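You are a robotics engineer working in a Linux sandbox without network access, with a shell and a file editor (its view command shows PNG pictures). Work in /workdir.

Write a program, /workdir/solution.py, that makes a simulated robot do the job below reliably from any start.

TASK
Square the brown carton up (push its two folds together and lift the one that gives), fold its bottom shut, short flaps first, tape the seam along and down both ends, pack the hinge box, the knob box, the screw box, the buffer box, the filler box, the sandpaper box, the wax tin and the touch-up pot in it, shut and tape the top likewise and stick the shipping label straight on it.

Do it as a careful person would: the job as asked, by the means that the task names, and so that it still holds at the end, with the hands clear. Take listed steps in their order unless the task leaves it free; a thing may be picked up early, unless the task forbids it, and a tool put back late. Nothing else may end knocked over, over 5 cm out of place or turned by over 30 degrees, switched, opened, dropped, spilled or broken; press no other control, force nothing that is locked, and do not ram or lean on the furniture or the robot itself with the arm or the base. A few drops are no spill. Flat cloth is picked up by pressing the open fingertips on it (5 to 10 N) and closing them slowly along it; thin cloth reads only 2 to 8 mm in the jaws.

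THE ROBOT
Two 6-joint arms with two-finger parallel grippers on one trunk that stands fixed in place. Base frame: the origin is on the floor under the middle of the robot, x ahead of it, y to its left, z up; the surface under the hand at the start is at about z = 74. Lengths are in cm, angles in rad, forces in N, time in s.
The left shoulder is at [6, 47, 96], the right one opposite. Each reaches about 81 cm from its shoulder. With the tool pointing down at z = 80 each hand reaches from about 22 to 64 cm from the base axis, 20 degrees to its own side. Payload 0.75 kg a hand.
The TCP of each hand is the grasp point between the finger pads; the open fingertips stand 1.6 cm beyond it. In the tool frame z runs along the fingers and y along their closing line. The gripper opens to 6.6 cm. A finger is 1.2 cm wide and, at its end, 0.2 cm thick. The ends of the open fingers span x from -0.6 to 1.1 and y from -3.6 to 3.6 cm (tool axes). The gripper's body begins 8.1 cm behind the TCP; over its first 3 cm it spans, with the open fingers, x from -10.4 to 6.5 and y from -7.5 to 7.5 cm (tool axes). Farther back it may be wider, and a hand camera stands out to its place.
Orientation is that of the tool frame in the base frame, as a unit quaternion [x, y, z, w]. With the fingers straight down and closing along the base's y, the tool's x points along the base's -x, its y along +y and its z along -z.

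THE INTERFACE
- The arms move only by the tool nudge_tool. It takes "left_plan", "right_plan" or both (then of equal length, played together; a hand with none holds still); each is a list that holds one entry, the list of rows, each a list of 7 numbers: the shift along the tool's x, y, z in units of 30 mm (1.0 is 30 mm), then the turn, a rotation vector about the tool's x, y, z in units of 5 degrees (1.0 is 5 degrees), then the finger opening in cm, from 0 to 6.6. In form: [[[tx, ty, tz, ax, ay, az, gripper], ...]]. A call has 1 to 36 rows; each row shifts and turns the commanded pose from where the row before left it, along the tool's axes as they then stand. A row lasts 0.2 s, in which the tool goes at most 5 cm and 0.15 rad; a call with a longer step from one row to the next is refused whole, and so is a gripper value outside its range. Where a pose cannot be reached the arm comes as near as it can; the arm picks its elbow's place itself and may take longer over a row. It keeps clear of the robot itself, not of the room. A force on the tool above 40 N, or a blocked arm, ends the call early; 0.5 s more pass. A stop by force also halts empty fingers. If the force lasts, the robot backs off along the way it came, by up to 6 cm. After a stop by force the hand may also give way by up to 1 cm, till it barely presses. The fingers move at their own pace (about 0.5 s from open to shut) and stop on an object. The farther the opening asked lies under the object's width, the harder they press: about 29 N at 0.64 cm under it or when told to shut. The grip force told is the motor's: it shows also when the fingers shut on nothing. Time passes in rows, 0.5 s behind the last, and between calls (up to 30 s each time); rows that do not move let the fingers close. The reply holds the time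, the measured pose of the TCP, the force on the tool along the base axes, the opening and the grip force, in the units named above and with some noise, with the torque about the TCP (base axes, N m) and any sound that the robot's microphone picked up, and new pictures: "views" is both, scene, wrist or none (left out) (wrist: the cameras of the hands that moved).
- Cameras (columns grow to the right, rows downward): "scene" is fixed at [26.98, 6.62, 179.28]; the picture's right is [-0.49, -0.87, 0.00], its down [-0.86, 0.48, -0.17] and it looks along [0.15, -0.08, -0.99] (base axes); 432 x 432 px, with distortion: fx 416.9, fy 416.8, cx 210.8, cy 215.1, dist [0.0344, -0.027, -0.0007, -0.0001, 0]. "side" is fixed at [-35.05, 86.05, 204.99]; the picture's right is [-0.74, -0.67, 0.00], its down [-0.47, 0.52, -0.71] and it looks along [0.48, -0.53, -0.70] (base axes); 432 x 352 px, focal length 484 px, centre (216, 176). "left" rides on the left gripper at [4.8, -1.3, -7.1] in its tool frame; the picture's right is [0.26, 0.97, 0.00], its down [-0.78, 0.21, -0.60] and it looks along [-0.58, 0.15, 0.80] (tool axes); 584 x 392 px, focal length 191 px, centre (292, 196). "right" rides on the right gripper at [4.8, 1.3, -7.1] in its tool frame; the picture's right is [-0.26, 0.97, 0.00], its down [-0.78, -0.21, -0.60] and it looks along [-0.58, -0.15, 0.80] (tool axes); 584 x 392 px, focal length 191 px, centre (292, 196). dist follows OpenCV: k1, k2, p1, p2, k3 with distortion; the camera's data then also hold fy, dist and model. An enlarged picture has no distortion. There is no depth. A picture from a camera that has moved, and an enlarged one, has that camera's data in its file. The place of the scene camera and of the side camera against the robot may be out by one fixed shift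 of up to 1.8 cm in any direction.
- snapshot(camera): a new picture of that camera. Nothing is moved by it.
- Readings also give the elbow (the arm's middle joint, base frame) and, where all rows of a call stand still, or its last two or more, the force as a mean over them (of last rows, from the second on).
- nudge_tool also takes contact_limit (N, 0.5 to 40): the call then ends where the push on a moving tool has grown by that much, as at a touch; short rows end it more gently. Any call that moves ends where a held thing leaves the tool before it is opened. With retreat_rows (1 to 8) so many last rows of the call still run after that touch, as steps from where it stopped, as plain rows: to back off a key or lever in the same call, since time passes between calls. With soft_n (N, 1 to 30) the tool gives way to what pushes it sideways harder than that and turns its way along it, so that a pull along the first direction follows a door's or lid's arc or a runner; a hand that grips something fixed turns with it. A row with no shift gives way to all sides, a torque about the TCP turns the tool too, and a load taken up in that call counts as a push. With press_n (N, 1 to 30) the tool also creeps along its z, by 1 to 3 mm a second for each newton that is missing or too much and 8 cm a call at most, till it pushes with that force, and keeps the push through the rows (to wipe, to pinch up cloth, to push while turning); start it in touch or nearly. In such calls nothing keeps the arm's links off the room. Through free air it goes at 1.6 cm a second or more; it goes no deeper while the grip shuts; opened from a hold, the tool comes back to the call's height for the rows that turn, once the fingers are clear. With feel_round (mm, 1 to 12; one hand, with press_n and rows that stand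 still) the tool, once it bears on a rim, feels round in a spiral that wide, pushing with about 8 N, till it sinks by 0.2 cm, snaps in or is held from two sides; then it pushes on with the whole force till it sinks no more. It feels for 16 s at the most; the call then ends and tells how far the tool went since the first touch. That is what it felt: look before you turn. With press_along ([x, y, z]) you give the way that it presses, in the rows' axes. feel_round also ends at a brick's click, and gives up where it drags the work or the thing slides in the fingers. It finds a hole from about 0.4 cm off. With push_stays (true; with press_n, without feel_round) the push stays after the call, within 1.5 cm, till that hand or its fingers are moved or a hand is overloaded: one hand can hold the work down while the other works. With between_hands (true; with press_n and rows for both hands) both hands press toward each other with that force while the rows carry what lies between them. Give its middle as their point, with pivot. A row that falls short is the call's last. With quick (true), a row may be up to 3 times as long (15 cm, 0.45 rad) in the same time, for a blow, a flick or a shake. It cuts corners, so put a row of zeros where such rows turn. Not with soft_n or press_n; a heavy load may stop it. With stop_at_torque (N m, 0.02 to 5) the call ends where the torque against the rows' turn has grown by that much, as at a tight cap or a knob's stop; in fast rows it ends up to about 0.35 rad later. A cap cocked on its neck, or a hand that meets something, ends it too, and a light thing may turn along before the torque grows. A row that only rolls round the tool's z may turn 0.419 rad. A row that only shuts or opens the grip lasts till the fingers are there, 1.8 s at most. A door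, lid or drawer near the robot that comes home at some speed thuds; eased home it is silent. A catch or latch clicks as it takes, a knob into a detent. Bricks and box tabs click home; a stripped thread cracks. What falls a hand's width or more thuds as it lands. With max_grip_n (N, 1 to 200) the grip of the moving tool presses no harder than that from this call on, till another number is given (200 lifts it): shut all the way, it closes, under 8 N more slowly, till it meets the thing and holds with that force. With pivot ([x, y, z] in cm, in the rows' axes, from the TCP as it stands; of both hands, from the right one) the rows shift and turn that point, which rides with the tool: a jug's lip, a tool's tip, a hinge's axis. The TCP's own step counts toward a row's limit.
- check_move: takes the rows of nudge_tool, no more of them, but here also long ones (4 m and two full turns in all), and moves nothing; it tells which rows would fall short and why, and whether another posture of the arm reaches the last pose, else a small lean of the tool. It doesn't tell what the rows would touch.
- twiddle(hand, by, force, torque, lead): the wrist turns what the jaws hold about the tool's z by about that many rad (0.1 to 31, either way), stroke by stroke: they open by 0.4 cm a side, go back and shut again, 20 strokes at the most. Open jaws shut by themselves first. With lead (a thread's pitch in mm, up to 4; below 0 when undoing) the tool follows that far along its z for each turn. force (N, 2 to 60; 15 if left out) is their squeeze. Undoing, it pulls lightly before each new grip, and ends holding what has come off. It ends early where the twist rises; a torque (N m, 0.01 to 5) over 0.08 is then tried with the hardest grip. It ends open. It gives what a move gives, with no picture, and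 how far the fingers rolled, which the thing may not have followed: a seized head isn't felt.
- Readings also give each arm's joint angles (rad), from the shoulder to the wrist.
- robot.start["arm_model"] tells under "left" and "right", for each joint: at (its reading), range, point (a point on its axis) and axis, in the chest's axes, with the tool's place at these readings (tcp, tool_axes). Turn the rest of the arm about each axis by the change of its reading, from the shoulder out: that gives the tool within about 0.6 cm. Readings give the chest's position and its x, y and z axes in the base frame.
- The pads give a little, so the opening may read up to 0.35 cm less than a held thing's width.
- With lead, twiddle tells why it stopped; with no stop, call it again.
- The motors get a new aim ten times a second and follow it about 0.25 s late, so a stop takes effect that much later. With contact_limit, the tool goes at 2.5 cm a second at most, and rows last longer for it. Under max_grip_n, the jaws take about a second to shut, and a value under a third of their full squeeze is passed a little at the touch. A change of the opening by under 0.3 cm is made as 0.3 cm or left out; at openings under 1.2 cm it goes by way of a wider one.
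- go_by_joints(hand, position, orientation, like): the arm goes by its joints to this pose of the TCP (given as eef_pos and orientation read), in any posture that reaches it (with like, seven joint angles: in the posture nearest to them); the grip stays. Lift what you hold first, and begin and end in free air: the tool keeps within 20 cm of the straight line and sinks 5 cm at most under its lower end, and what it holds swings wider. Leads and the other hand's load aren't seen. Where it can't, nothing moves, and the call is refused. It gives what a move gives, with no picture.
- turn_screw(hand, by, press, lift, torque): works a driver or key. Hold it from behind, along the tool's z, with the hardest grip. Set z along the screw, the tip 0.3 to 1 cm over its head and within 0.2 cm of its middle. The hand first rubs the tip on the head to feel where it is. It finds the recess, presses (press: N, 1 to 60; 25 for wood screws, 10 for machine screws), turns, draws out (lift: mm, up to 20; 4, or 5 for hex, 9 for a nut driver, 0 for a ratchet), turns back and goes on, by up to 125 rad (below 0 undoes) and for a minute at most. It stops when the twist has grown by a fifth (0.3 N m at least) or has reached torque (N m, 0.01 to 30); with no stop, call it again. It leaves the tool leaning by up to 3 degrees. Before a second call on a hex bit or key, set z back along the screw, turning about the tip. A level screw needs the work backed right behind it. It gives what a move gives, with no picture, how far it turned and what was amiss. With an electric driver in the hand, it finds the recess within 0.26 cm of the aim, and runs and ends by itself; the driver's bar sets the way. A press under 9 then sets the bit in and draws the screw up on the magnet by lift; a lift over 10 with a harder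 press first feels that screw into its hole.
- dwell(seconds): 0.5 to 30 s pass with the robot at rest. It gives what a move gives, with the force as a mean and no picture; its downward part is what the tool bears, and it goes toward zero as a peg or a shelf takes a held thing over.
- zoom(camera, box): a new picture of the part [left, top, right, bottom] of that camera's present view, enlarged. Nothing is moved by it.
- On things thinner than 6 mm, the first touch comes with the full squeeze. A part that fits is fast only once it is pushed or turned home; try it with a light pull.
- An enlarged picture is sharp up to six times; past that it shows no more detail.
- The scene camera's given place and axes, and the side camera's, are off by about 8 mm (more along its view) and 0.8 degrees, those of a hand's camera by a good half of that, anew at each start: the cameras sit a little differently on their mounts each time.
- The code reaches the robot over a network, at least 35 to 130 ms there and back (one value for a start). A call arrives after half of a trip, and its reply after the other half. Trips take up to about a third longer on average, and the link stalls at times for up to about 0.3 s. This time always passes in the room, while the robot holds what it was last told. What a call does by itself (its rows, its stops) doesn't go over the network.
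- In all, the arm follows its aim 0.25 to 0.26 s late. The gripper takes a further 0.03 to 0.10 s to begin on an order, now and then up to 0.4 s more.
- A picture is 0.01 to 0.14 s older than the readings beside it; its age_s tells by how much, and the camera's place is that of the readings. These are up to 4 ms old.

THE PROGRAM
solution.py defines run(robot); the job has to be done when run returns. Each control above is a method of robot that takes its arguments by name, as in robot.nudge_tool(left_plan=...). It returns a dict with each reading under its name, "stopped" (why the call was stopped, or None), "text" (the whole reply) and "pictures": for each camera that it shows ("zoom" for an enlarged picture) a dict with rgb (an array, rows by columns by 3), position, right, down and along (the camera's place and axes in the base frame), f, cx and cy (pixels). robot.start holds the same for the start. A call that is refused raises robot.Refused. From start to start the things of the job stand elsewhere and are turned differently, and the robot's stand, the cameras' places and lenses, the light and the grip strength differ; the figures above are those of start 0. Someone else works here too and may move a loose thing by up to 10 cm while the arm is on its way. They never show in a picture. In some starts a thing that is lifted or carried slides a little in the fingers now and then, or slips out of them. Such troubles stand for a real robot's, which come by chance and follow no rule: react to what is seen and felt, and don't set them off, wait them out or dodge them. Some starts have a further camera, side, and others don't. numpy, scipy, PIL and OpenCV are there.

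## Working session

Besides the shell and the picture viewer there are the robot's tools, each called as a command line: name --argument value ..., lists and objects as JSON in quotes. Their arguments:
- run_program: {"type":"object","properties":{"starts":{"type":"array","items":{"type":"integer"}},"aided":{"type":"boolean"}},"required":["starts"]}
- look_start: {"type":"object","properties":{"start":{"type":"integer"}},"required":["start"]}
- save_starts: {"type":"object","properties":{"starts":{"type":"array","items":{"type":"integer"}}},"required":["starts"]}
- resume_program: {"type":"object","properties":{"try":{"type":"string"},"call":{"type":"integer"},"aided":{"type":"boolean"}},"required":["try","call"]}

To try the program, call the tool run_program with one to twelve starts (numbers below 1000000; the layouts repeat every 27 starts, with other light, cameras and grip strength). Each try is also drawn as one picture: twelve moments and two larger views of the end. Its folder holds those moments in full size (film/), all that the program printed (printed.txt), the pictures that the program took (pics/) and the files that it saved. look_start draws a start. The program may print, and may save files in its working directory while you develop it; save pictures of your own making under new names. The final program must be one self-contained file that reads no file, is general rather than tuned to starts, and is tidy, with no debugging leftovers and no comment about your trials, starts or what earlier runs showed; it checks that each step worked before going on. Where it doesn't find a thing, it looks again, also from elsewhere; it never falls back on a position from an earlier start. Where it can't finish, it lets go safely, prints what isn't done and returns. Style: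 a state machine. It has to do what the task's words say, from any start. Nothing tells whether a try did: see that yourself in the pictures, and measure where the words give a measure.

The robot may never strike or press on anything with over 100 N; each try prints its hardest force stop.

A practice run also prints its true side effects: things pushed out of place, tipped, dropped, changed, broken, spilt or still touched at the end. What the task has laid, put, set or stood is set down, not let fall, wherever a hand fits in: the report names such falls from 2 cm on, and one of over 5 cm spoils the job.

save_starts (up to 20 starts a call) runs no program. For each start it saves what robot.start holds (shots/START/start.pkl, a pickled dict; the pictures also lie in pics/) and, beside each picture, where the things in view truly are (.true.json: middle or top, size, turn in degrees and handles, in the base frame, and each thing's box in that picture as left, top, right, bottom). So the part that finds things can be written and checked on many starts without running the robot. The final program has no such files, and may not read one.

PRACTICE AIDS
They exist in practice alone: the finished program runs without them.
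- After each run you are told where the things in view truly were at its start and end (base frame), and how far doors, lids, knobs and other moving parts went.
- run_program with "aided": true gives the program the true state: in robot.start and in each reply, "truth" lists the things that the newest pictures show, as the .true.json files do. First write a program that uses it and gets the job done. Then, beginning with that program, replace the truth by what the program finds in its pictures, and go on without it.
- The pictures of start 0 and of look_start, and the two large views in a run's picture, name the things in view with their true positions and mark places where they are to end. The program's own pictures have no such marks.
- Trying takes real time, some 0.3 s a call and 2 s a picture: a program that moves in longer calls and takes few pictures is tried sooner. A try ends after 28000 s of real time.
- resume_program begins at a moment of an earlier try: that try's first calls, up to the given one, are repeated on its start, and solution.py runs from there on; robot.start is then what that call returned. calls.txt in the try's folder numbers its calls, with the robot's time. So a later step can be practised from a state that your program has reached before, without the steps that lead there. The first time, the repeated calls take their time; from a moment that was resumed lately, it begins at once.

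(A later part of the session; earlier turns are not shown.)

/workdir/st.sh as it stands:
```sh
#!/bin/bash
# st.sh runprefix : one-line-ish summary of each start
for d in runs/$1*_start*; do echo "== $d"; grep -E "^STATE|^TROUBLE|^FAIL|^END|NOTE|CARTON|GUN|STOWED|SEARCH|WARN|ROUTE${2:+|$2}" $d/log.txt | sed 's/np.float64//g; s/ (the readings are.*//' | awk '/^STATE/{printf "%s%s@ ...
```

run_program --starts '[29,31,47,38]' --aided true

```text
start 29: the program ran to its end; ended at 347 s after 193 calls; force stops 1, the hardest at 43 N; side effects: kit carton front bottom is still touched; picture: runs/087_start29/film.png
truly, at the start (base frame, cm): brown carton middle [41.0, -3.5, 74.2], turned -90.0 degrees; hinge box middle [37.1, 13.9, 75.8], turned -92.0 degrees; brown carton inside top [36.5, -3.5, 82.8], turned -90.0 degrees; knob box middle [27.5, 25.7, 76.0], turned 158.0 degrees; screw box middle [65.2, 21.4, 75.4], turned -83.0 degrees; buffer box middle [35.7, 29.5, 75.1], turned -169.0 degrees; filler box middle [52.3, 16.1, 75.1], turned -78.0 degrees; sandpaper box middle [47.8, 30.5, 75.2], turned -45.0 degrees; wax tin middle [61.5, -5.5, 75.3], turned -15.0 degrees; touch-up pot middle [36.5, 22.1, 76.0], turned -11.0 degrees; shipping label middle [65.5, -28.0, 81.5], turned -90.0 degrees; end rail middle [39.0, 42.5, 84.3], turned -90.0 degrees; middle rail middle [45.5, 42.5, 84.3], turned -90.0 degrees; end rail middle [52.0, 42.5, 84.3], turned -90.0 degrees; pin hinge middle [30.5, 39.7, 76.0], turned -90.0 degrees; rail rack middle [45.5, 42.5, 75.4], turned -90.0 degrees
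truly, at the end (base frame, cm): brown carton middle [30.5, -23.2, 78.9], turned -102.0 degrees; hinge box middle [64.2, 43.9, 75.8], turned 177.0 degrees; brown carton inside top [29.1, -22.2, 88.5], turned -102.0 degrees; knob box middle [58.1, 33.4, 76.0], turned -14.0 degrees; screw box middle [65.2, 21.4, 75.4], turned -83.0 degrees; buffer box middle [35.7, 29.5, 75.1], turned -169.0 degrees; filler box middle [52.3, 16.1, 75.1], turned -78.0 degrees; sandpaper box middle [47.8, 30.5, 75.2], turned -45.0 degrees; wax tin middle [61.5, -5.5, 75.3], turned -15.0 degrees; touch-up pot middle [44.8, 21.6, 76.0], turned -105.0 degrees; shipping label middle [65.5, -28.0, 81.5], turned -90.0 degrees; brown carton back bottom flap middle [27.8, -19.0, 98.0], turned to 0.1 degrees (shut 90.0, open 0.0); brown carton right bottom flap middle [22.6, -32.1, 90.7], turned to -0.8 degrees (shut 90.0, open 0.0); brown carton back wall middle [36.4, -21.1, 95.1], turned to 82.9 degrees (shut 90.0, open 0.0); brown carton right wall middle [30.9, -34.0, 87.9], turned to 97.1 degrees (shut 90.0, open 0.0); brown carton back top flap middle [45.1, -23.2, 92.2], turned to 0.2 degrees (shut 90.0, open 0.0)
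truly, parts that move: brown carton back bottom flap turns from 90 (shut) to 0 (open) degrees: 0 at the start, 0 to 0.1 on the way, 0.1 at the end; brown carton back wall turns from 90 (shut) to 0 (open) degrees: 178 at the start, 45 to 178 on the way, 82.9 at the end; brown carton front bottom flap turns from 90 (shut) to 0 (open) degrees: 0 at the start, 0 to 0 on the way, 0 at the end; brown carton left bottom flap turns from 90 (shut) to 0 (open) degrees: 0 at the start, 0 to 0 on the way, -0 at the end; brown carton left wall turns from 90 (shut) to 0 (open) degrees: 2 at the start, 2 to 90.3 on the way, 89.9 at the end; brown carton right top flap turns from 90 (shut) to 0 (open) degrees: -0 at the start, -0.4 to -0 on the way, -0.3 at the end; brown carton back top flap turns from 90 (shut) to 0 (open) degrees: 0 at the start, 0 to 0.2 on the way, 0.2 at the end; brown carton left top flap turns from 90 (shut) to 0 (open) degrees: 0 at the start, 0 to 0 on the way, 0 at the end

start 31: the program ran to its end; ended at 775 s after 664 calls; force stops 3, the hardest at 40 N; side effects: none; picture: runs/087_start31/film.png
truly, at the start (base frame, cm): brown carton middle [35.8, -15.6, 74.2], turned -90.0 degrees; hinge box middle [34.7, 16.6, 75.8], turned 121.0 degrees; brown carton inside top [31.3, -15.6, 82.8], turned -90.0 degrees; knob box middle [33.5, 3.8, 76.0], turned -55.0 degrees; screw box middle [57.4, -5.9, 75.4], turned -35.0 degrees; buffer box middle [39.5, 24.7, 75.1], turned -2.0 degrees; filler box middle [57.6, -20.7, 75.1], turned 94.0 degrees; sandpaper box middle [48.0, 22.0, 75.2], turned 88.0 degrees; wax tin middle [46.1, 8.0, 75.3], turned -178.0 degrees; touch-up pot middle [54.6, 13.8, 76.0], turned -63.0 degrees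; shipping label middle [70.9, -40.3, 81.5], turned -99.0 degrees; brown carton left wall middle [35.8, -12.1, 74.9], turned to 2.0 degrees (shut 90.0, open 0.0); brown carton back wall middle [35.8, -32.6, 75.2], turned to 178.0 degrees (shut 90.0, open 0.0); brown carton front top flap middle [45.2, -15.6, 74.2], turned to 0.0 degrees (shut 90.0, open 0.0); brown carton left top flap middle [44.8, -12.1, 74.9], turned to 0.0 degrees (shut 90.0, open 0.0); brown carton front bottom flap middle [26.4, -15.6, 74.2], turned to 0.0 degrees (shut 90.0, open 0.0)
truly, at the end (base frame, cm): brown carton middle [28.9, -14.6, 87.6], turned -40.0 degrees; hinge box middle [60.4, 43.2, 75.8], turned 176.0 degrees; brown carton inside top [34.5, -8.0, 92.1], turned -40.0 degrees; knob box middle [57.2, 22.2, 76.0], turned 64.0 degrees; screw box middle [57.4, -5.9, 75.4], turned -35.0 degrees; buffer box middle [39.5, 24.7, 75.1], turned -2.0 degrees; filler box middle [57.6, -20.7, 75.1], turned 94.0 degrees; sandpaper box middle [48.0, 22.0, 75.2], turned 88.0 degrees; wax tin middle [46.1, 8.0, 75.3], turned -178.0 degrees; touch-up pot middle [54.6, 13.8, 76.0], turned -63.0 degrees; shipping label middle [70.9, -40.3, 81.5], turned -99.0 degrees; brown carton front bottom flap middle [31.7, -11.3, 92.7], turned to 90.5 degrees (shut 90.0, open 0.0); end rail middle [39.0, 32.5, 84.3], turned -90.0 degrees; brown carton right bottom flap middle [41.0, -13.2, 91.1], turned to 106.7 degrees (shut 90.0, open 0.0); brown carton right wall middle [44.1, -16.0, 87.6], turned to 87.6 degrees (shut 90.0, open 0.0); middle rail middle [45.5, 32.5, 84.3], turned -90.0 degrees
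truly, parts that move: brown carton left wall turns from 90 (shut) to 0 (open) degrees: 2 at the start, 2 to 93.4 on the way, 87.6 at the end; brown carton back wall turns from 90 (shut) to 0 (open) degrees: 178 at the start, 45 to 178 on the way, 92.4 at the end; brown carton front top flap turns from 90 (shut) to 0 (open) degrees: 0 at the start, 0 to 0 on the way, 0 at the end; brown carton left top flap turns from 90 (shut) to 0 (open) degrees: 0 at the start, 0 to 0 on the way, -0 at the end; brown carton front bottom flap turns from 90 (shut) to 0 (open) degrees: 0 at the start, -0.7 to 90.6 on the way, 90.5 at the end; brown carton left bottom flap turns from 90 (shut) to 0 (open) degrees: 0 at the start, 0 to 172 on the way, 106.4 at the end; brown carton right wall turns from 90 (shut) to 0 (open) degrees: 2 at the start, 2 to 135 on the way, 87.6 at the end; brown carton back top flap turns from 90 (shut) to 0 (open) degrees: 0 at the start, 0 to 0 on the way, 0 at the end

start 47: the program ran to its end; ended at 1088 s after 970 calls; force stops 1, the hardest at 40 N; side effects: none; picture: runs/087_start47/film.png
truly, at the start (base frame, cm): brown carton middle [50.9, -4.2, 74.2], turned -92.0 degrees; hinge box middle [36.2, 17.1, 75.8], turned -97.0 degrees; brown carton inside top [46.4, -4.0, 82.8], turned -92.0 degrees; knob box middle [29.5, 28.4, 76.0], turned 119.0 degrees; screw box middle [45.9, 24.8, 75.4], turned -104.0 degrees; buffer box middle [29.4, 2.6, 75.1], turned -45.0 degrees; filler box middle [45.3, 12.4, 75.1], turned 8.0 degrees; sandpaper box middle [53.2, 28.4, 75.2], turned -94.0 degrees; wax tin middle [63.0, 23.6, 75.3], turned -58.0 degrees; touch-up pot middle [55.3, 17.7, 76.0], turned 18.0 degrees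; shipping label middle [72.2, -26.4, 81.5], turned -120.0 degrees; brown carton front bottom flap middle [41.5, -3.9, 74.2], turned to 0.0 degrees (shut 90.0, open 0.0); brown carton left bottom flap middle [42.0, -0.4, 74.9], turned to 0.0 degrees (shut 90.0, open 0.0); end rail middle [39.0, 42.5, 84.3], turned -90.0 degrees; middle rail middle [45.5, 42.5, 84.3], turned -90.0 degrees; brown carton back bottom flap middle [40.9, -20.8, 75.2], turned to 0.0 degrees (shut 90.0, open 0.0)
truly, at the end (base frame, cm): brown carton middle [28.5, -11.0, 87.6], turned -25.0 degrees; hinge box middle [36.2, 17.1, 75.8], turned -97.0 degrees; brown carton inside top [32.1, -3.1, 92.1], turned -25.0 degrees; knob box middle [29.5, 28.4, 76.0], turned 119.0 degrees; screw box middle [45.9, 24.8, 75.4], turned -104.0 degrees; buffer box middle [39.0, 29.7, 75.1], turned 152.0 degrees; filler box middle [61.6, 35.7, 75.1], turned 168.0 degrees; sandpaper box middle [53.2, 28.4, 75.2], turned -94.0 degrees; wax tin middle [63.0, 23.6, 75.3], turned -58.0 degrees; touch-up pot middle [55.3, 17.7, 76.0], turned 18.0 degrees; shipping label middle [72.2, -26.4, 81.5], turned -120.0 degrees; end rail middle [39.0, 42.5, 84.3], turned -90.0 degrees; brown carton front bottom flap middle [30.3, -7.1, 92.7], turned to 90.0 degrees (shut 90.0, open 0.0); middle rail middle [45.5, 42.5, 84.3], turned -90.0 degrees; brown carton right bottom flap middle [39.7, -6.5, 91.3], turned to 104.3 degrees (shut 90.0, open 0.0); pin hinge middle [30.5, 39.7, 76.0], turned -90.0 degrees
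truly, parts that move: brown carton front bottom flap turns from 90 (shut) to 0 (open) degrees: 0 at the start, -1.4 to 90.6 on the way, 90 at the end; brown carton left bottom flap turns from 90 (shut) to 0 (open) degrees: 0 at the start, 0 to 172 on the way, 104.3 at the end; brown carton back bottom flap turns from 90 (shut) to 0 (open) degrees: 0 at the start, -2.5 to 90.6 on the way, 89.6 at the end; brown carton right bottom flap turns from 90 (shut) to 0 (open) degrees: -0 at the start, -0 to 172 on the way, 104.3 at the end; brown carton right wall turns from 90 (shut) to 0 (open) degrees: 2 at the start, 2 to 135 on the way, 87.7 at the end; brown carton back top flap turns from 90 (shut) to 0 (open) degrees: 0 at the start, 0 to 0 on the way, 0 at the end; brown carton back wall turns from 90 (shut) to 0 (open) degrees: 178 at the start, 45 to 178 on the way, 92.3 at the end; brown carton left wall turns from 90 (shut) to 0 (open) degrees: 2 at the start, 2 to 90.7 on the way, 87.7 at the end

start 38: the program ran to its end; ended at 442 s after 226 calls; force stops 6, the hardest at 44 N; side effects: none; picture: runs/087_start38/film.png
truly, at the start (base frame, cm): brown carton middle [42.6, 4.7, 74.2], turned -88.0 degrees; hinge box middle [26.6, 24.3, 75.8], turned -88.0 degrees; brown carton inside top [38.2, 4.5, 82.8], turned -88.0 degrees; knob box middle [33.9, 36.0, 76.0], turned 8.0 degrees; screw box middle [62.1, 8.3, 75.4], turned -28.0 degrees; buffer box middle [55.3, 30.8, 75.1], turned 7.0 degrees; filler box middle [62.3, 19.4, 75.1], turned 105.0 degrees; sandpaper box middle [44.9, 36.7, 75.2], turned 89.0 degrees; wax tin middle [36.8, 26.5, 75.3], turned -178.0 degrees; touch-up pot middle [48.7, 23.1, 76.0], turned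 -41.0 degrees; shipping label middle [63.1, -15.3, 81.5], turned -116.0 degrees; middle rail middle [45.5, 52.5, 84.3], turned -90.0 degrees; end rail middle [39.0, 52.5, 84.3], turned -90.0 degrees; end rail middle [52.0, 52.5, 84.3], turned -90.0 degrees; brown carton front bottom flap middle [33.3, 4.4, 74.2], turned to 0.0 degrees (shut 90.0, open 0.0); brown carton left bottom flap middle [33.5, 7.9, 74.9], turned to 0.0 degrees (shut 90.0, open 0.0)
truly, at the end (base frame, cm): brown carton middle [43.2, 11.4, 74.4], turned -66.0 degrees; hinge box middle [54.4, 40.4, 75.8], turned 173.0 degrees; brown carton inside top [38.9, 9.6, 83.0], turned -66.0 degrees; knob box middle [33.9, 36.0, 76.0], turned 8.0 degrees; screw box middle [63.5, 8.7, 75.4], turned -34.0 degrees; buffer box middle [55.3, 30.8, 75.1], turned 7.0 degrees; filler box middle [62.3, 19.4, 75.1], turned 105.0 degrees; sandpaper box middle [44.9, 36.7, 75.2], turned 89.0 degrees; wax tin middle [63.2, 35.9, 75.3], turned 66.0 degrees; touch-up pot middle [29.0, 28.3, 76.0], turned -82.0 degrees; shipping label middle [63.1, -15.3, 81.5], turned -116.0 degrees; end rail middle [39.0, 52.5, 84.3], turned -90.0 degrees; middle rail middle [45.5, 52.5, 84.3], turned -90.0 degrees; pin hinge middle [30.5, 49.7, 76.0], turned -90.0 degrees; red tape gun middle [44.1, -34.6, 76.9], turned 1.0 degrees; brown carton left wall middle [41.3, 15.5, 78.5], turned to 26.4 degrees (shut 90.0, open 0.0)
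truly, parts that move: brown carton front bottom flap turns from 90 (shut) to 0 (open) degrees: 0 at the start, 0 to 1.3 on the way, 1.3 at the end; brown carton left bottom flap turns from 90 (shut) to 0 (open) degrees: 0 at the start, -2.7 to 0 on the way, -1.3 at the end; brown carton back bottom flap turns from 90 (shut) to 0 (open) degrees: 0 at the start, -1.2 to 0 on the way, -1.1 at the end; brown carton right bottom flap turns from 90 (shut) to 0 (open) degrees: -0 at the start, -0 to 3.2 on the way, 1.2 at the end; brown carton back wall turns from 90 (shut) to 0 (open) degrees: 178 at the start, 112.9 to 178 on the way, 153.6 at the end; brown carton right wall turns from 90 (shut) to 0 (open) degrees: 2 at the start, 2 to 67.1 on the way, 26.4 at the end; brown carton left top flap turns from 90 (shut) to 0 (open) degrees: 0 at the start, -0.5 to 0.3 on the way, 0.3 at the end; brown carton front top flap turns from 90 (shut) to 0 (open) degrees: 0 at the start, 0 to 0.9 on the way, 0.9 at the end
```

```bash
cd /workdir; ./st.sh 087 "" 200 | grep -v "NOTE.*heard: \(rip\|snap\)" | head -150
```

```text
== runs/087_start29
survey@0 clear@8 clear@53 open_up@53 assess@73
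  CARTON assess lying 4 m0.22 [33.5 -16.3 -2.7] err [5.9 0.9 -7.7] yaw 20 tilt 31 wall [101.4]/100 flaps [-0.0, -0.0, None, 0.1] / [0. 0. 0. 0.] 0.3s
  NOTE 88 measure_carton:1639 stopped in row 8 (right hand): the force on the tool passed its limit at 43 N
TROUBLE assess 88 stopped in row 8 (right hand): the force on the tool passed its limit at 43 N
recover@89 assess@92
  CARTON assess lying 4 m0.42 [35.1 -22.1 -13.6] err [4.5 -1.4 -5. ] yaw -2 tilt 19 wall [97.7]/99 flaps [-0.9, -0.0, None, 0.1] / [0. 0. 0. 0.] 0.3s
  CARTON assess lying 8 m0.36 [35.2 -21.6 -15.4] err [4.4 -0.9 -5. ] yaw -3 tilt 19 wall [97.7]/99 flaps [-0.9, -0.0, None, 0.1] / [0. 0. 0. 0.] 4.0s
TROUBLE assess 108 the carton does not look as it should [1936, 1642]
recover@109 assess@112
  CARTON assess lying 4 m0.41 [35.1 -22.1 -13.2] err [4.4 -1.4 -5. ] yaw -1 tilt 19 wall [97.5]/99 flaps [-0.9, -0.0, None, 0.1] / [0. 0. 0. 0.] 0.3s
  CARTON assess lying 8 m0.35 [35.2 -21.7 -15.7] err [4.4 -0.6 -5. ] yaw -4 tilt 19 wall [97.5]/98 flaps [-0.9, -0.0, None, 0.1] / [0. 0. 0. 0.] 3.9s
TROUBLE assess 128 the carton does not look as it should [1936, 1642]
recover@129 assess@132
  CARTON assess lying 4 m0.42 [35.5 -22.1 -13.2] err [4.7 -1.4 -5. ] yaw -1 tilt 19 wall [97.3]/99 flaps [-0.9, -0.0, None, 0.1] / [0. 0. 0. 0.] 0.2s
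  CARTON assess lying 8 m0.37 [35.3 -21.9 -14.2] err [4.5 -0.8 -5. ] yaw -2 tilt 19 wall [97.3]/98 flaps [-0.9, -0.0, None, 0.1] / [0. 0. 0. 0.] 4.3s
TROUBLE assess 148 the carton does not look as it should [1936, 1642]
recover@149 assess@152
  CARTON assess lying 4 m0.42 [35.2 -22.4 -13.2] err [4.4 -1.4 -5. ] yaw -1 tilt 19 wall [97.2]/98 flaps [-0.8, -0.0, None, 0.1] / [0. 0. 0. 0.] 0.3s
  CARTON assess lying 8 m0.36 [35.3 -21.7 -15.7] err [4.3 -0.8 -4.9] yaw -4 tilt 19 wall [97.2]/98 flaps [-0.8, -0.0, None, 0.1] / [0. 0. 0. 0.] 4.0s
TROUBLE assess 168 the carton does not look as it should [1936, 1642]
recover@169 assess@172
  CARTON assess lying 4 m0.44 [35.2 -22.8 -9.8] err [4.5 -1.4 -4.9] yaw 2 tilt 19 wall [97.1]/96 flaps [-0.8, -0.0, None, 0.1] / [0. 0. 0. 0.] 0.3s
  CARTON assess lying 8 m0.37 [35.3 -21.9 -14.2] err [4.4 -0.8 -4.9] yaw -2 tilt 19 wall [97.1]/97 flaps [-0.8, -0.0, None, 0.1] / [0. 0. 0. 0.] 4.1s
TROUBLE assess 188 the carton does not look as it should [1936, 1642]
give_up@189
END done 193 t 347 ['squaring the carton', 'shutting the bottom', 'taping the bottom', 'turning the carton over', 'packing', 'shutting the top', 'taping the top', 'labelling']
== runs/087_start31
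survey@0 clear@8 clear@39 open_up@39 assess@61
  CARTON assess lying 4 m0.80 [37.3 -14.5 -0.8] err [0. -0.1 -0.2] yaw 0 tilt 0 wall [88.9]/89 flaps [0.0, -0.0, None, 0.0] / [0. 0. 0. 0.] 0.2s
stand@69
  ROUTE left room 0.6 at 10/11 robot's stand 0.0s
  CARTON stand bottom up 4 m0.84 [35.2 -9.2 45. ] err [0.1 0.1 -0. ] yaw 0 tilt 90 wall [86.2]/85 flaps [0.0, -0.0, 0.2, -0.7] / [-1. -2. -2. -2.] 0.2s
fold_short@87
  CARTON fold_short bottom up 4 m0.87 [35. -9. 51.2] err [0.1 0.2 -0. ] yaw -1 tilt 90 wall [87.6]/88 flaps [112.7, 112.4, -0.7, -0.7] / [111. 109. -4. -2.] 0.4s
fold_long@105
  CARTON fold_long bottom up 4 m0.80 [35. -8.8 52. ] err [-0.1 -0.1 -0. ] yaw 1 tilt 90 wall [87.6]/87 flaps [107.3, 107.3, 52.5, 53.4] / [88. 88. 53. 54.] 0.1s
fetch_gun@119 tape@130
  GUN m0.86 2 [-0.09 -0.26 1.67] 9.7 roller err [0.26 -0.01 0.36] nominal err [-4.67 0.22 0.06]
  WARN tape:2076 right slack -17 at 17/18 q=[103. 61. 11. -68. 110. 8.]
  NOTE 346 tape:2076 right hand out of reach, approached as far as the arm can: row 18 (row 18: the arm is stretched; short by 0.9 cm and 0.035 rad)
TROUBLE tape 346 right hand out of reach, approached as far as the arm can: row 18 (row 18: the arm is stretched; short by 0.9 cm and 0.035 rad) [2076, 1664]
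recover@347
  WARN draw_back:1567 right slack -17 at 0/4 q=[103. 59. 11. -67. 111. 8.]
  WARN draw_back:1567 right slack -17 at 0/4 q=[105. 55. 11. -69. 114. 4.]
  WARN draw_back:1567 right slack -17 at 0/4 q=[105. 50. 11. -71. 116. -1.]
  WARN return_gun:2089 right slack -12 at 0/49 q=[105. 44. 16. -72. 116. -2.]
assess@361
  CARTON assess bottom up 4 m0.84 [35.4 -8.8 49.8] err [-0. -0. -0.] yaw -0 tilt 90 wall [87.6]/89 flaps [107.1, 106.6, 90.6, 90.7] / [90. 81. 87. 88.] 0.6s
fetch_gun@369 tape@378
  GUN m0.86 2 [0.61 -0.45 0.34] 0.8 roller err [0.1 -0.24 0.41] nominal err [-0.49 0.16 -0.23]
  WARN seek:1684 right slack 2 at 3/4 q=[99. 54. 30. -67. 95. 18.]
  NOTE 522 seek:1681 stopped in row 4 (right hand): the force on the tool passed its limit at 40 N
TROUBLE tape 522 stopped in row 4 (right hand): the force on the tool passed its limit at 40 N
recover@523
  WARN draw_back:1567 right slack 2 at 3/4 q=[105. 56. 30. -67. 100. 19.]
  NOTE 528 return_gun:2089 stopped in row 4 (right hand): the force on the tool passed its limit at 40 N
TROUBLE recover 528 stopped in row 4 (right hand): the force on the tool passed its limit at 40 N
recover@529
  NOTE 531 return_gun:2089 stopped in row 4 (right hand): the force on the tool passed its limit at 40 N
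TROUBLE recover 531 stopped in row 4 (right hand): the force on the tool passed its limit at 40 N
recover@532
  WARN draw_back:1567 right slack -17 at 3/4 q=[105. 62. 11. -72. 107. -0.]
  WARN draw_back:1567 right slack -17 at 0/5 q=[105. 61. 11. -72. 108. -1.]
  NOTE 535 draw_back:1567 right hand out of reach, approached as far as the arm can: row 1 (row 1: the arm is stretched; short by 4.2 cm and 0.052 rad)
  WARN draw_back:1567 right slack -17 at 0/4 q=[104. 60. 11. -72. 107. -0.]
  WARN return_gun:2089 right slack -12 at 0/48 q=[104. 53. 16. -73. 108. -3.]
  NOTE 537 return_gun:2089 stopped in row 3 (right hand): the arm was blocked; the commanded pose is now the measured one
TROUBLE recover 537 stopped in row 3 (right hand): the arm was blocked; the commanded pose is now the measured one [2295, 2286]
recover@538
  WARN draw_back:1567 right slack -17 at 0/4 q=[104. 63. 11. -74. 109. -7.]
  WARN draw_back:1567 right slack -17 at 0/5 q=[104. 58. 11. -75. 110. -12.]
  WARN draw_back:1567 right slack -17 at 0/5 q=[104. 52. 11. -78. 111. -16.]
  NOTE 542 draw_back:1567 right hand out of reach, approached as far as the arm can: row 1 (row 1: the arm is stretched; short by 1.3 cm and 0.0 rad)
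  WARN return_gun:2089 right slack -9 at 0/50 q=[105. 48. 19. -77. 110. -11.]
assess@550
  CARTON assess bottom up 4 m0.84 [35.6 -8.8 48.2] err [0.2 0.1 -0. ] yaw -2 tilt 90 wall [87.6]/92 flaps [106.8, 106.4, 90.5, 90.7] / [87. 80. 89. 95.] 0.4s
fetch_gun@558 tape@567
  GUN m0.90 2 [0.33 -0.38 0.46] 2.2 roller err [0.34 -0.15 0.43] nominal err [-0.86 0.19 0.1 ]
TROUBLE tape 650 the tape does not stick [2068, 1704]
give_up@651
END done 664 t 775 ['taping the bottom', 'turning the carton over', 'packing', 'shutting the top', 'taping the top', 'labelling']
== runs/087_start38
survey@0
  SEARCH flat carton True [42.35 5.03] -> [42.77 4.65] [0.2 -0. ] 0
  SEARCH tape gun True [43.99 -34.41] -> [44.3 -34.65] [0.2 -0.1] 0
  SEARCH shipping label True [63.12 -14.94] -> [63.5 -14.94] [0.4 0.4] 0
  SEARCH knob box True [33.12 36.38] -> [33.38 36.25] [-0.5 0.2] -1
  SEARCH screw box True [62. 8.56] -> [62. 8.75] [-0.1 0.4] 2
  SEARCH buffer box True [54.75 31.25] -> [55.19 31. ] [-0.1 0.2] -0
  SEARCH filler box True [62. 19.81] -> [62.12 19.75] [-0.2 0.4] 0
  SEARCH sandpaper box True [44.19 37.12] -> [44.75 37.12] [-0.1 0.4] -0
  SEARCH wax tin True [35.94 26.88] -> [36.38 26.81] [-0.4 0.3] -0
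  SEARCH touch-up pot True [48.19 23.56] -> [48.75 23.31] [0. 0.2] 0
clear@16 clear@35 open_up@35
  NOTE 50 bend:1914 stopped in row 5 (left hand): the force on the tool passed its limit at 40 N
TROUBLE open_up 50 stopped in row 5 (left hand): the force on the tool passed its limit at 40 N
recover@51 assess@57
  CARTON assess lying 4 m0.93 [36.9 -12.8 -3. ] err [-0.2 0.3 -0.2] yaw 1 tilt 0 wall [2.6]/5 flaps [0.4, -0.1, 0.5, -0.0] / [0. 0. 0. 0.] 0.3s
clear@65 open_up@65
  NOTE 81 bend:1914 stopped in row 5 (left hand): the force on the tool passed its limit at 40 N
TROUBLE open_up 81 stopped in row 5 (left hand): the force on the tool passed its limit at 40 N
recover@82 assess@88
  CARTON assess lying 4 m0.92 [36.8 -15.1 -6. ] err [-0.1 0.1 -0.2] yaw 0 tilt 0 wall [6.7]/9 flaps [0.8, -0.1, 0.6, -0.4] / [0. 0. 0. 0.] 0.2s
clear@96 clear@101 open_up@101
  NOTE 116 bend:1914 stopped in row 7 (left hand): the force on the tool passed its limit at 40 N
TROUBLE open_up 116 stopped in row 7 (left hand): the force on the tool passed its limit at 40 N
recover@117 assess@123
  CARTON assess lying 4 m0.90 [37.8 -14.4 -9.3] err [-0.1 -0. -0.2] yaw 1 tilt 0 wall [8.7]/11 flaps [0.8, -0.2, 0.7, -0.3] / [0. 0. 0. 0.] 0.2s
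clear@131 clear@149 open_up@161
  NOTE 177 bend:1914 stopped in row 10 (left hand): the force on the tool passed its limit at 40 N
TROUBLE open_up 177 stopped in row 10 (left hand): the force on the tool passed its limit at 40 N
recover@178 assess@183
  CARTON assess lying 4 m0.92 [48.1 -2.3 19.2] err [-0.2 -0.1 -0.3] yaw 1 tilt 1 wall [28.3]/31 flaps [0.4, -1.2, 1.2, -0.1] / [0. 0. 0. 0.] 0.2s
square@191
  NOTE 198 bend:1914 stopped in row 3 (left hand): the force on the tool passed its limit at 44 N
TROUBLE square 198 stopped in row 3 (left hand): the force on the tool passed its limit at 44 N
recover@199 assess@204
  CARTON assess lying 4 m0.86 [48.9 -2.2 22.2] err [-0.2 0. -0.5] yaw 1 tilt 2 wall [26.0]/32 flaps [1.3, -1.3, 1.3, -1.2] / [0. 0. 0. 0.] 0.2s
square@212
  NOTE 219 bend:1914 stopped in row 2 (left hand): the force on the tool passed its limit at 43 N
TROUBLE square 219 stopped in row 2 (left hand): the force on the tool passed its limit at 43 N
give_up@220
END done 226 t 442 ['squaring the carton', 'shutting the bottom', 'taping the bottom', 'turning the carton over', 'packing', 'shutting the top', 'taping the top', 'labelling']
== runs/087_start47
survey@0
  SEARCH wax tin True [63.25 23.94] -> [63.25 23.88] [0.2 0.3] 0
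clear@8 clear@38 open_up@38 assess@60
  CARTON assess lying 4 m0.90 [42.2 -11.1 -13.9] err [0.5 -0.3 -0.2] yaw -1 tilt 0 wall [87.7]/90 flaps [-0.0, 0.0, None, 0.0] / [0. 0. 0. 0.] 0.2s
stand@68
  CARTON stand bottom up 4 m0.88 [35.8 -8.9 44.6] err [0.3 -0. -0. ] yaw -0 tilt 90 wall [84.7]/85 flaps [-0.0, 0.0, 0.5, 0.3] / [0. -1. 0. -1.] 0.1s
fold_short@85
  CARTON fold_short bottom up 4 m0.89 [35.6 -9. 52. ] err [0.4 0.2 -0. ] yaw 0 tilt 90 wall [87.6]/87 flaps [112.7, 112.4, -1.4, -1.4] / [107. 110. -2. -3.] 0.3s
fold_long@103
  CARTON fold_long bottom up 4 m0.84 [35.6 -8.4 51.6] err [0.3 0.2 -0. ] yaw 1 tilt 90 wall [87.8]/88 flaps [104.7, 104.7, 53.2, 53.3] / [88. 88. 54. 54.] 0.1s
fetch_gun@117 tape@126
  GUN m0.86 2 [-0.03 0. 0.47] 1.1 roller err [0.19 -0.17 -0.03] nominal err [-0.66 -0.17 0.01]
TROUBLE tape 320 the tape does not stick [2077, 1704]
recover@321
  WARN draw_back:1567 right slack 2 at 3/4 q=[107. 42. 42. -68. 101. 21.]
  WARN draw_back:1567 right slack -9 at 3/4 q=[113. 52. 19. -73. 111. 11.]
  WARN draw_back:1567 right slack -17 at 2/4 q=[114. 56. 11. -75. 113. 7.]
  NOTE 326 draw_back:1567 right hand out of reach, approached as far as the arm can: row 1 (row 1: the arm would meet the robot's body; short by 1.4 cm and 0.0 rad)
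assess@333
  CARTON assess bottom up 4 m0.89 [35.6 -8.6 50.5] err [0.3 0.2 -0. ] yaw -0 tilt 90 wall [87.7]/89 flaps [104.6, 104.6, 90.5, 90.6] / [88. 88. 87. 88.] 0.4s
fetch_gun@341 tape@351
  GUN m0.84 2 [0.66 -0.34 0.83] 6.0 roller err [0.22 -0.34 0.34] nominal err [-2.55 -0.06 -0.4 ]
  WARN tape:2076 right slack -2 at 15/16 q=[100. 54. 26. -66. 102. 15.]
  NOTE 509 seek:1681 stopped in row 1 (right hand): the force on the tool passed its limit at 40 N
TROUBLE tape 509 stopped in row 1 (right hand): the force on the tool passed its limit at 40 N
```

```bash
cd /workdir; awk '/STATE tape/{n++} n==1' runs/087_start47/log.txt | grep -E "TAPE|TROUBLE|GUN|heard|tape:" | sed 's/  TAPE //; s/heard: /H:/' | grep -v "^[0-9]* [0-9]* \(seek\|lay\)" | cut -c1-150 | head -110
```

```text
  GUN m0.86 2 [-0.03 0. 0.47] 1.1 roller err [0.19 -0.17 -0.03] nominal err [-0.66 -0.17 0.01]
135 308 tape:2064 l [30.2 -4. 102.8] e[0.1 -0. 0.2] F[-3 7 -2] g6.6
136 311 tape:2065 l [30.5 -4.5 93.2] e[0.4 -0.4 2.4] F[-3 2 18] g6.6
137 315 tape:2066 r [57. -23.1 108.2] e[-0. -0.2 -0.5] F[2 1 -1] g2.2
138 316 tape:2067 r [56.1 -22.5 103.6] e[0. -0.2 -1. ] F[13 2 -2] g2.2
[-14.2 -4.2] aside 0.0 d-0.6 trim [0.32 0. 0.62] - true [0.13 -14.45 -4.48]
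[-13.6 -4.2] aside 0.0 d0.0 trim [0.44 0. 0.64] - true [0.41 -13.86 -4.29]
[-13.1 -4.2] aside 0.0 d0.5 trim [0.61 0. 0.77] - true [0.41 -13.86 -4.36]
[-12.6 -4.2] aside 0.0 d1.0 trim [0.7 0. 0.82] - true [0.47 -13.84 -4.41]
[-12. -4.2] aside 0.0 d1.6 trim [0.76 0. 0.94] - true [0.55 -13.97 -4.52]
[-14.4 -4.2] aside 0.0 d-0.8 trim [0.71 0. 0.68] - true [0.66 -14.9 -3.92]
[-14.2 -4.2] aside 1.2 d-0.6 trim [0.58 0. 0.66] - true [2.14 -14.71 -4.25]
[-13.6 -4.2] aside 1.2 d0.0 trim [0.64 0. 0.86] - true [1.7 -14.1 -4.63]
[-13.1 -4.2] aside 1.2 d0.5 trim [0.64 0. 0.86] - true [1.82 -13.91 -4.41]
[-12.6 -4.2] aside 1.2 d1.0 trim [0.66 0. 0.95] - true [1.76 -14.01 -4.55]
[-12. -4.2] aside 1.2 d1.6 trim [0.65 0. 1.01] - true [1.68 -13.96 -4.48]
[-14.4 -4.2] aside 1.2 d-0.8 trim [0.64 0. 0.81] - true [1.71 -14.99 -4.07]
[-14.2 -4.2] aside -1.2 d-0.6 trim [0.56 0. 0.87] - true [-0.6 -14.65 -4.43]
[-13.6 -4.2] aside -1.2 d0.0 trim [0.6 0. 0.86] - true [-0.41 -14.16 -4.35]
[-13.1 -4.2] aside -1.2 d0.5 trim [0.55 0. 0.83] - true [-0.52 -13.86 -4.3 ]
[-12.6 -4.2] aside -1.2 d1.0 trim [0.5 0. 0.83] - true [-0.49 -13.9 -4.39]
[-12. -4.2] aside -1.2 d1.6 trim [0.52 0. 0.91] RIP 1 true [-0.53 -13.84 -4.46]
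[-11.5 -3.2] aside -1.2 d2.1 trim [0.69 0. 1.03] - true [-0.96 -13.91 -3.8 ]
[-11.5 -2.2] aside -1.2 d2.1 trim [0.75 0. 0.82] RIP 2 true [-0.75 -13.86 -2.2 ]
[-11.5 -1.2] aside -1.2 d2.1 trim [0.73 0. 0.66] - true [-0.71 -13.86 -1.4 ]
[-11.5 -0.6] aside -1.2 d2.1 trim [0.72 0. 0.61] RIP 3 true [-0.67 -13.8 -1. ]
181 340 tape:2069 r [50.7 -18.6 112.9] e[0.2 -0.2 -0.8] F[10 3 1] g2.2
[-11.4 2. ] aside -1.2 d-0.6 trim [0.5 0.09 0.61] - true [-0.26 -12.01 1.82]
[-11.4 1.4] aside -1.2 d0.0 trim [0.38 0.09 0.61] RIP 4 true [-0.3 -11.83 1.37]
[-10.4 0.7] aside -1.2 d0.7 trim [0.25 0.03 0.61] - true [-0.39 -10.57 1.49]
[-9.4 0.7] aside -1.2 d0.7 trim [0.14 0.01 0.61] RIP 5 true [-0.56 -9.55 1.39]
[-8.4 0.7] aside -1.2 d0.7 trim [0.14 -0.05 0.61] - true [-0.53 -8.66 1.33]
[-7.4 0.7] aside -1.2 d0.7 trim [0.08 -0.06 0.61] RIP 6 true [-0.73 -7.45 1.46]
[-6.4 0.7] aside -1.2 d0.7 trim [0.03 -0. 0.61] - true [-0.71 -6.69 1.39]
[-5.4 0.7] aside -1.2 d0.7 trim [0.04 0.07 0.61] RIP 7 true [-0.74 -5.69 1.39]
[-4.4 0.7] aside -1.2 d0.7 trim [0.1 -0.04 0.61] - true [-0.94 -4.3 1.46]
[-3.4 0.7] aside -1.2 d0.7 trim [0.13 -0.12 0.61] RIP 8 true [-0.85 -3.5 1.44]
[-2.4 0.7] aside -1.2 d0.7 trim [0.13 -0.09 0.61] - true [-0.85 -2.63 1.42]
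[-1.4 0.7] aside -1.2 d0.7 trim [0.18 -0.03 0.61] RIP 9 true [-1.08 -1.68 1.36]
[-0.4 0.7] aside -1.2 d0.7 trim [0.17 -0.07 0.61] - true [-0.91 -0.45 1.39]
[0.6 0.7] aside -1.2 d0.7 trim [0.25 -0.07 0.61] RIP 10 true [-1.09 0.34 1.33]
[1.6 0.7] aside -1.2 d0.7 trim [0.12 -0.11 0.61] - true [-0.94 1.33 1.32]
[2.6 0.7] aside -1.2 d0.7 trim [0.02 0.01 0.61] RIP 11 true [-0.95 2.28 1.42]
[3.6 0.7] aside -1.2 d0.7 trim [0. 0. 0.61] - true [-1.03 3.26 1.37]
[4.6 0.7] aside -1.2 d0.7 trim [0.05 0.02 0.61] - true [-1.26 4.22 1.5 ]
[5.6 0.7] aside -1.2 d0.7 trim [0.09 0.05 0.61] RIP 12 true [-1.35 5.25 1.36]
[6.6 0.7] aside -1.2 d0.7 trim [0.05 0.05 0.61] - true [-1.26 6.37 1.34]
[7.6 0.7] aside -1.2 d0.7 trim [0.05 0.04 0.61] RIP 13 true [-1.06 7.39 1.34]
[8.6 0.7] aside -1.2 d0.7 trim [0.05 0.1 0.61] - true [-1.24 8.26 1.37]
[9.6 0.7] aside -1.2 d0.7 trim [0.07 0.07 0.61] - true [-1.39 9.45 1.34]
[10.6 0.7] aside -1.2 d0.7 trim [0.07 0.1 0.61] - true [-1.34 10.32 1.33]
[11.5 0.7] aside -1.2 d0.7 trim [0.02 0.05 0.61] - true [-1.25 11.23 1.37]
[11.5 2. ] aside -1.2 d-0.6 trim [0.1 -0.08 0.61] - true [-1.25 11.37 2.17]
[10.1 2. ] aside -1.2 d-0.6 trim [0.1 -0.14 0.61] - true [-1.16 9.85 1.86]
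[10.1 1.4] aside -1.2 d0.0 trim [0.15 -0.11 0.61] - true [-1.26 9.82 1.48]
[10.1 0.9] aside -1.2 d0.5 trim [0.12 -0.14 0.61] - true [-1.37 9.83 1.38]
[10.1 0.4] aside -1.2 d1.0 trim [0.04 -0.17 0.61] RIP 14 true [-1.18 9.67 1.37]
[10.6 -0.1] aside -1.2 d1.5 trim [-0.09 0.16 0.61] - true [-1.27 9.64 1.32]
[11.5 -0.1] aside -1.2 d1.5 trim [-0.2 0.41 0.61] RIP 15 true [-1.22 10.75 1.36]
248 387 tape:2076 r [12.8 10. 104.5] e[-0.4 0. -0.5] F[3 -12 -6] g2.2
[14.2 -0.7] aside -1.2 d-0.6 trim [-0.04 0.41 0.61] - true [-1.92 14.33 -0.71]
[13.6 -0.7] aside -1.2 d0.0 trim [0.05 0.41 0.55] - true [-1.7 13.73 -0.71]
[13.1 -0.7] aside -1.2 d0.5 trim [0.09 0.41 0.56] - true [-1.53 13.38 -0.87]
[12.6 -0.7] aside -1.2 d1.0 trim [0.05 0.41 0.59] - true [-1.58 13.39 -0.99]
[12. -0.7] aside -1.2 d1.6 trim [0.04 0.41 0.7 ] - true [-1.73 13.35 -1.16]
[14.4 -0.7] aside -1.2 d-0.8 trim [0.19 0.41 0.62] - true [-1.86 14.87 -0.88]
[14.2 -0.7] aside 0.0 d-0.6 trim [0.18 0.41 0.52] - true [-0.46 14.87 -0.88]
[13.6 -0.7] aside 0.0 d0.0 trim [0.13 0.41 0.46] - true [-0.17 14.09 -0.89]
[13.1 -0.7] aside 0.0 d0.5 trim [0.1 0.41 0.43] - true [-0.25 13.6 -0.99]
[12.6 -0.7] aside 0.0 d1.0 trim [0.12 0.41 0.47] - true [-0.33 13.37 -1.18]
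[12. -0.7] aside 0.0 d1.6 trim [0.14 0.41 0.64] - true [-0.45 13.43 -1.31]
[14.4 -0.7] aside 0.0 d-0.8 trim [0.26 0.41 0.64] - true [-0.58 14.77 -0.89]
[14.2 -0.7] aside -2.4 d-0.6 trim [0.15 0.41 0.56] - true [-2.76 14.57 -0.99]
[13.6 -0.7] aside -2.4 d0.0 trim [0.08 0.41 0.54] - true [-2.65 13.99 -0.99]
[13.1 -0.7] aside -2.4 d0.5 trim [0.05 0.41 0.44] - true [-3. 13.56 -0.92]
[12.6 -0.7] aside -2.4 d1.0 trim [0.03 0.41 0.51] - true [-2.78 13.42 -1.18]
[12. -0.7] aside -2.4 d1.6 trim [-0.01 0.41 0.6 ] - true [-2.75 13.36 -1.28]
[14.4 -0.7] aside -2.4 d-0.8 trim [0.12 0.41 0.59] - true [-3.21 14.91 -1.11]
[14.2 -2.2] aside -1.2 d-0.6 trim [0.11 0.41 0.57] - true [-1.61 14.89 -2.5 ]
[13.6 -2.2] aside -1.2 d0.0 trim [0.11 0.41 0.74] - true [-1.67 14.13 -2.72]
[13.1 -2.2] aside -1.2 d0.5 trim [0.17 0.41 0.74] - true [-1.88 13.74 -2.68]
[12.6 -2.2] aside -1.2 d1.0 trim [0.14 0.41 0.68] - true [-1.5 13.35 -2.58]
[12. -2.2] aside -1.2 d1.6 trim [0.1 0.41 0.76] - true [-1.62 13.49 -2.71]
[14.4 -2.2] aside -1.2 d-0.8 trim [0.24 0.41 0.66] - true [-1.98 15.13 -2.41]
[14.2 -1.4] aside 1.0 d-0.6 trim [0.2 0.41 0.64] - true [0.3 14.97 -1.87]
[13.6 -1.4] aside 1.0 d0.0 trim [0.15 0.41 0.64] - true [0.38 14.38 -1.91]
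[13.1 -1.4] aside 1.0 d0.5 trim [0.07 0.41 0.65] - true [0.55 13.77 -1.88]
[12.6 -1.4] aside 1.0 d1.0 trim [0.1 0.41 0.64] - true [0.37 13.36 -1.78]
[12. -1.4] aside 1.0 d1.6 trim [0.12 0.41 0.75] - true [0.26 13.54 -2.1 ]
[14.4 -1.4] aside 1.0 d-0.8 trim [0.17 0.41 0.67] - true [0.26 15.16 -1.79]
[14.2 -1.4] aside -3.4 d-0.6 trim [0.2 0.41 0.58] - true [-4.11 14.61 -1.78]
[13.6 -1.4] aside -3.4 d0.0 trim [0.17 0.41 0.55] - true [-4.02 14.17 -1.88]
[13.1 -1.4] aside -3.4 d0.5 trim [0.14 0.41 0.56] - true [-3.98 13.64 -1.9 ]
[12.6 -1.4] aside -3.4 d1.0 trim [0.11 0.41 0.65] - true [-3.98 13.5 -1.9 ]
[12. -1.4] aside -3.4 d1.6 trim [0.05 0.41 0.78] - true [-4.03 13.53 -2.07]
[14.4 -1.4] aside -3.4 d-0.8 trim [0.15 0.41 0.64] - true [-4.21 14.99 -1.69]
TROUBLE tape 320 the tape does not stick [2077, 1704]
325 430 draw_back:1567 r [6.9 7.3 109.6] e[0. 0. 0.] F[5 -15 -8] g2.2 right hand out of reach, approached as far as the arm can: row 2 (row 2: the arm
  NOTE 325 draw_back:1567 right hand out of reach, approached as far as the arm can: row 2 (row 2: the arm would meet the robot's body; short by 0.3 c
```

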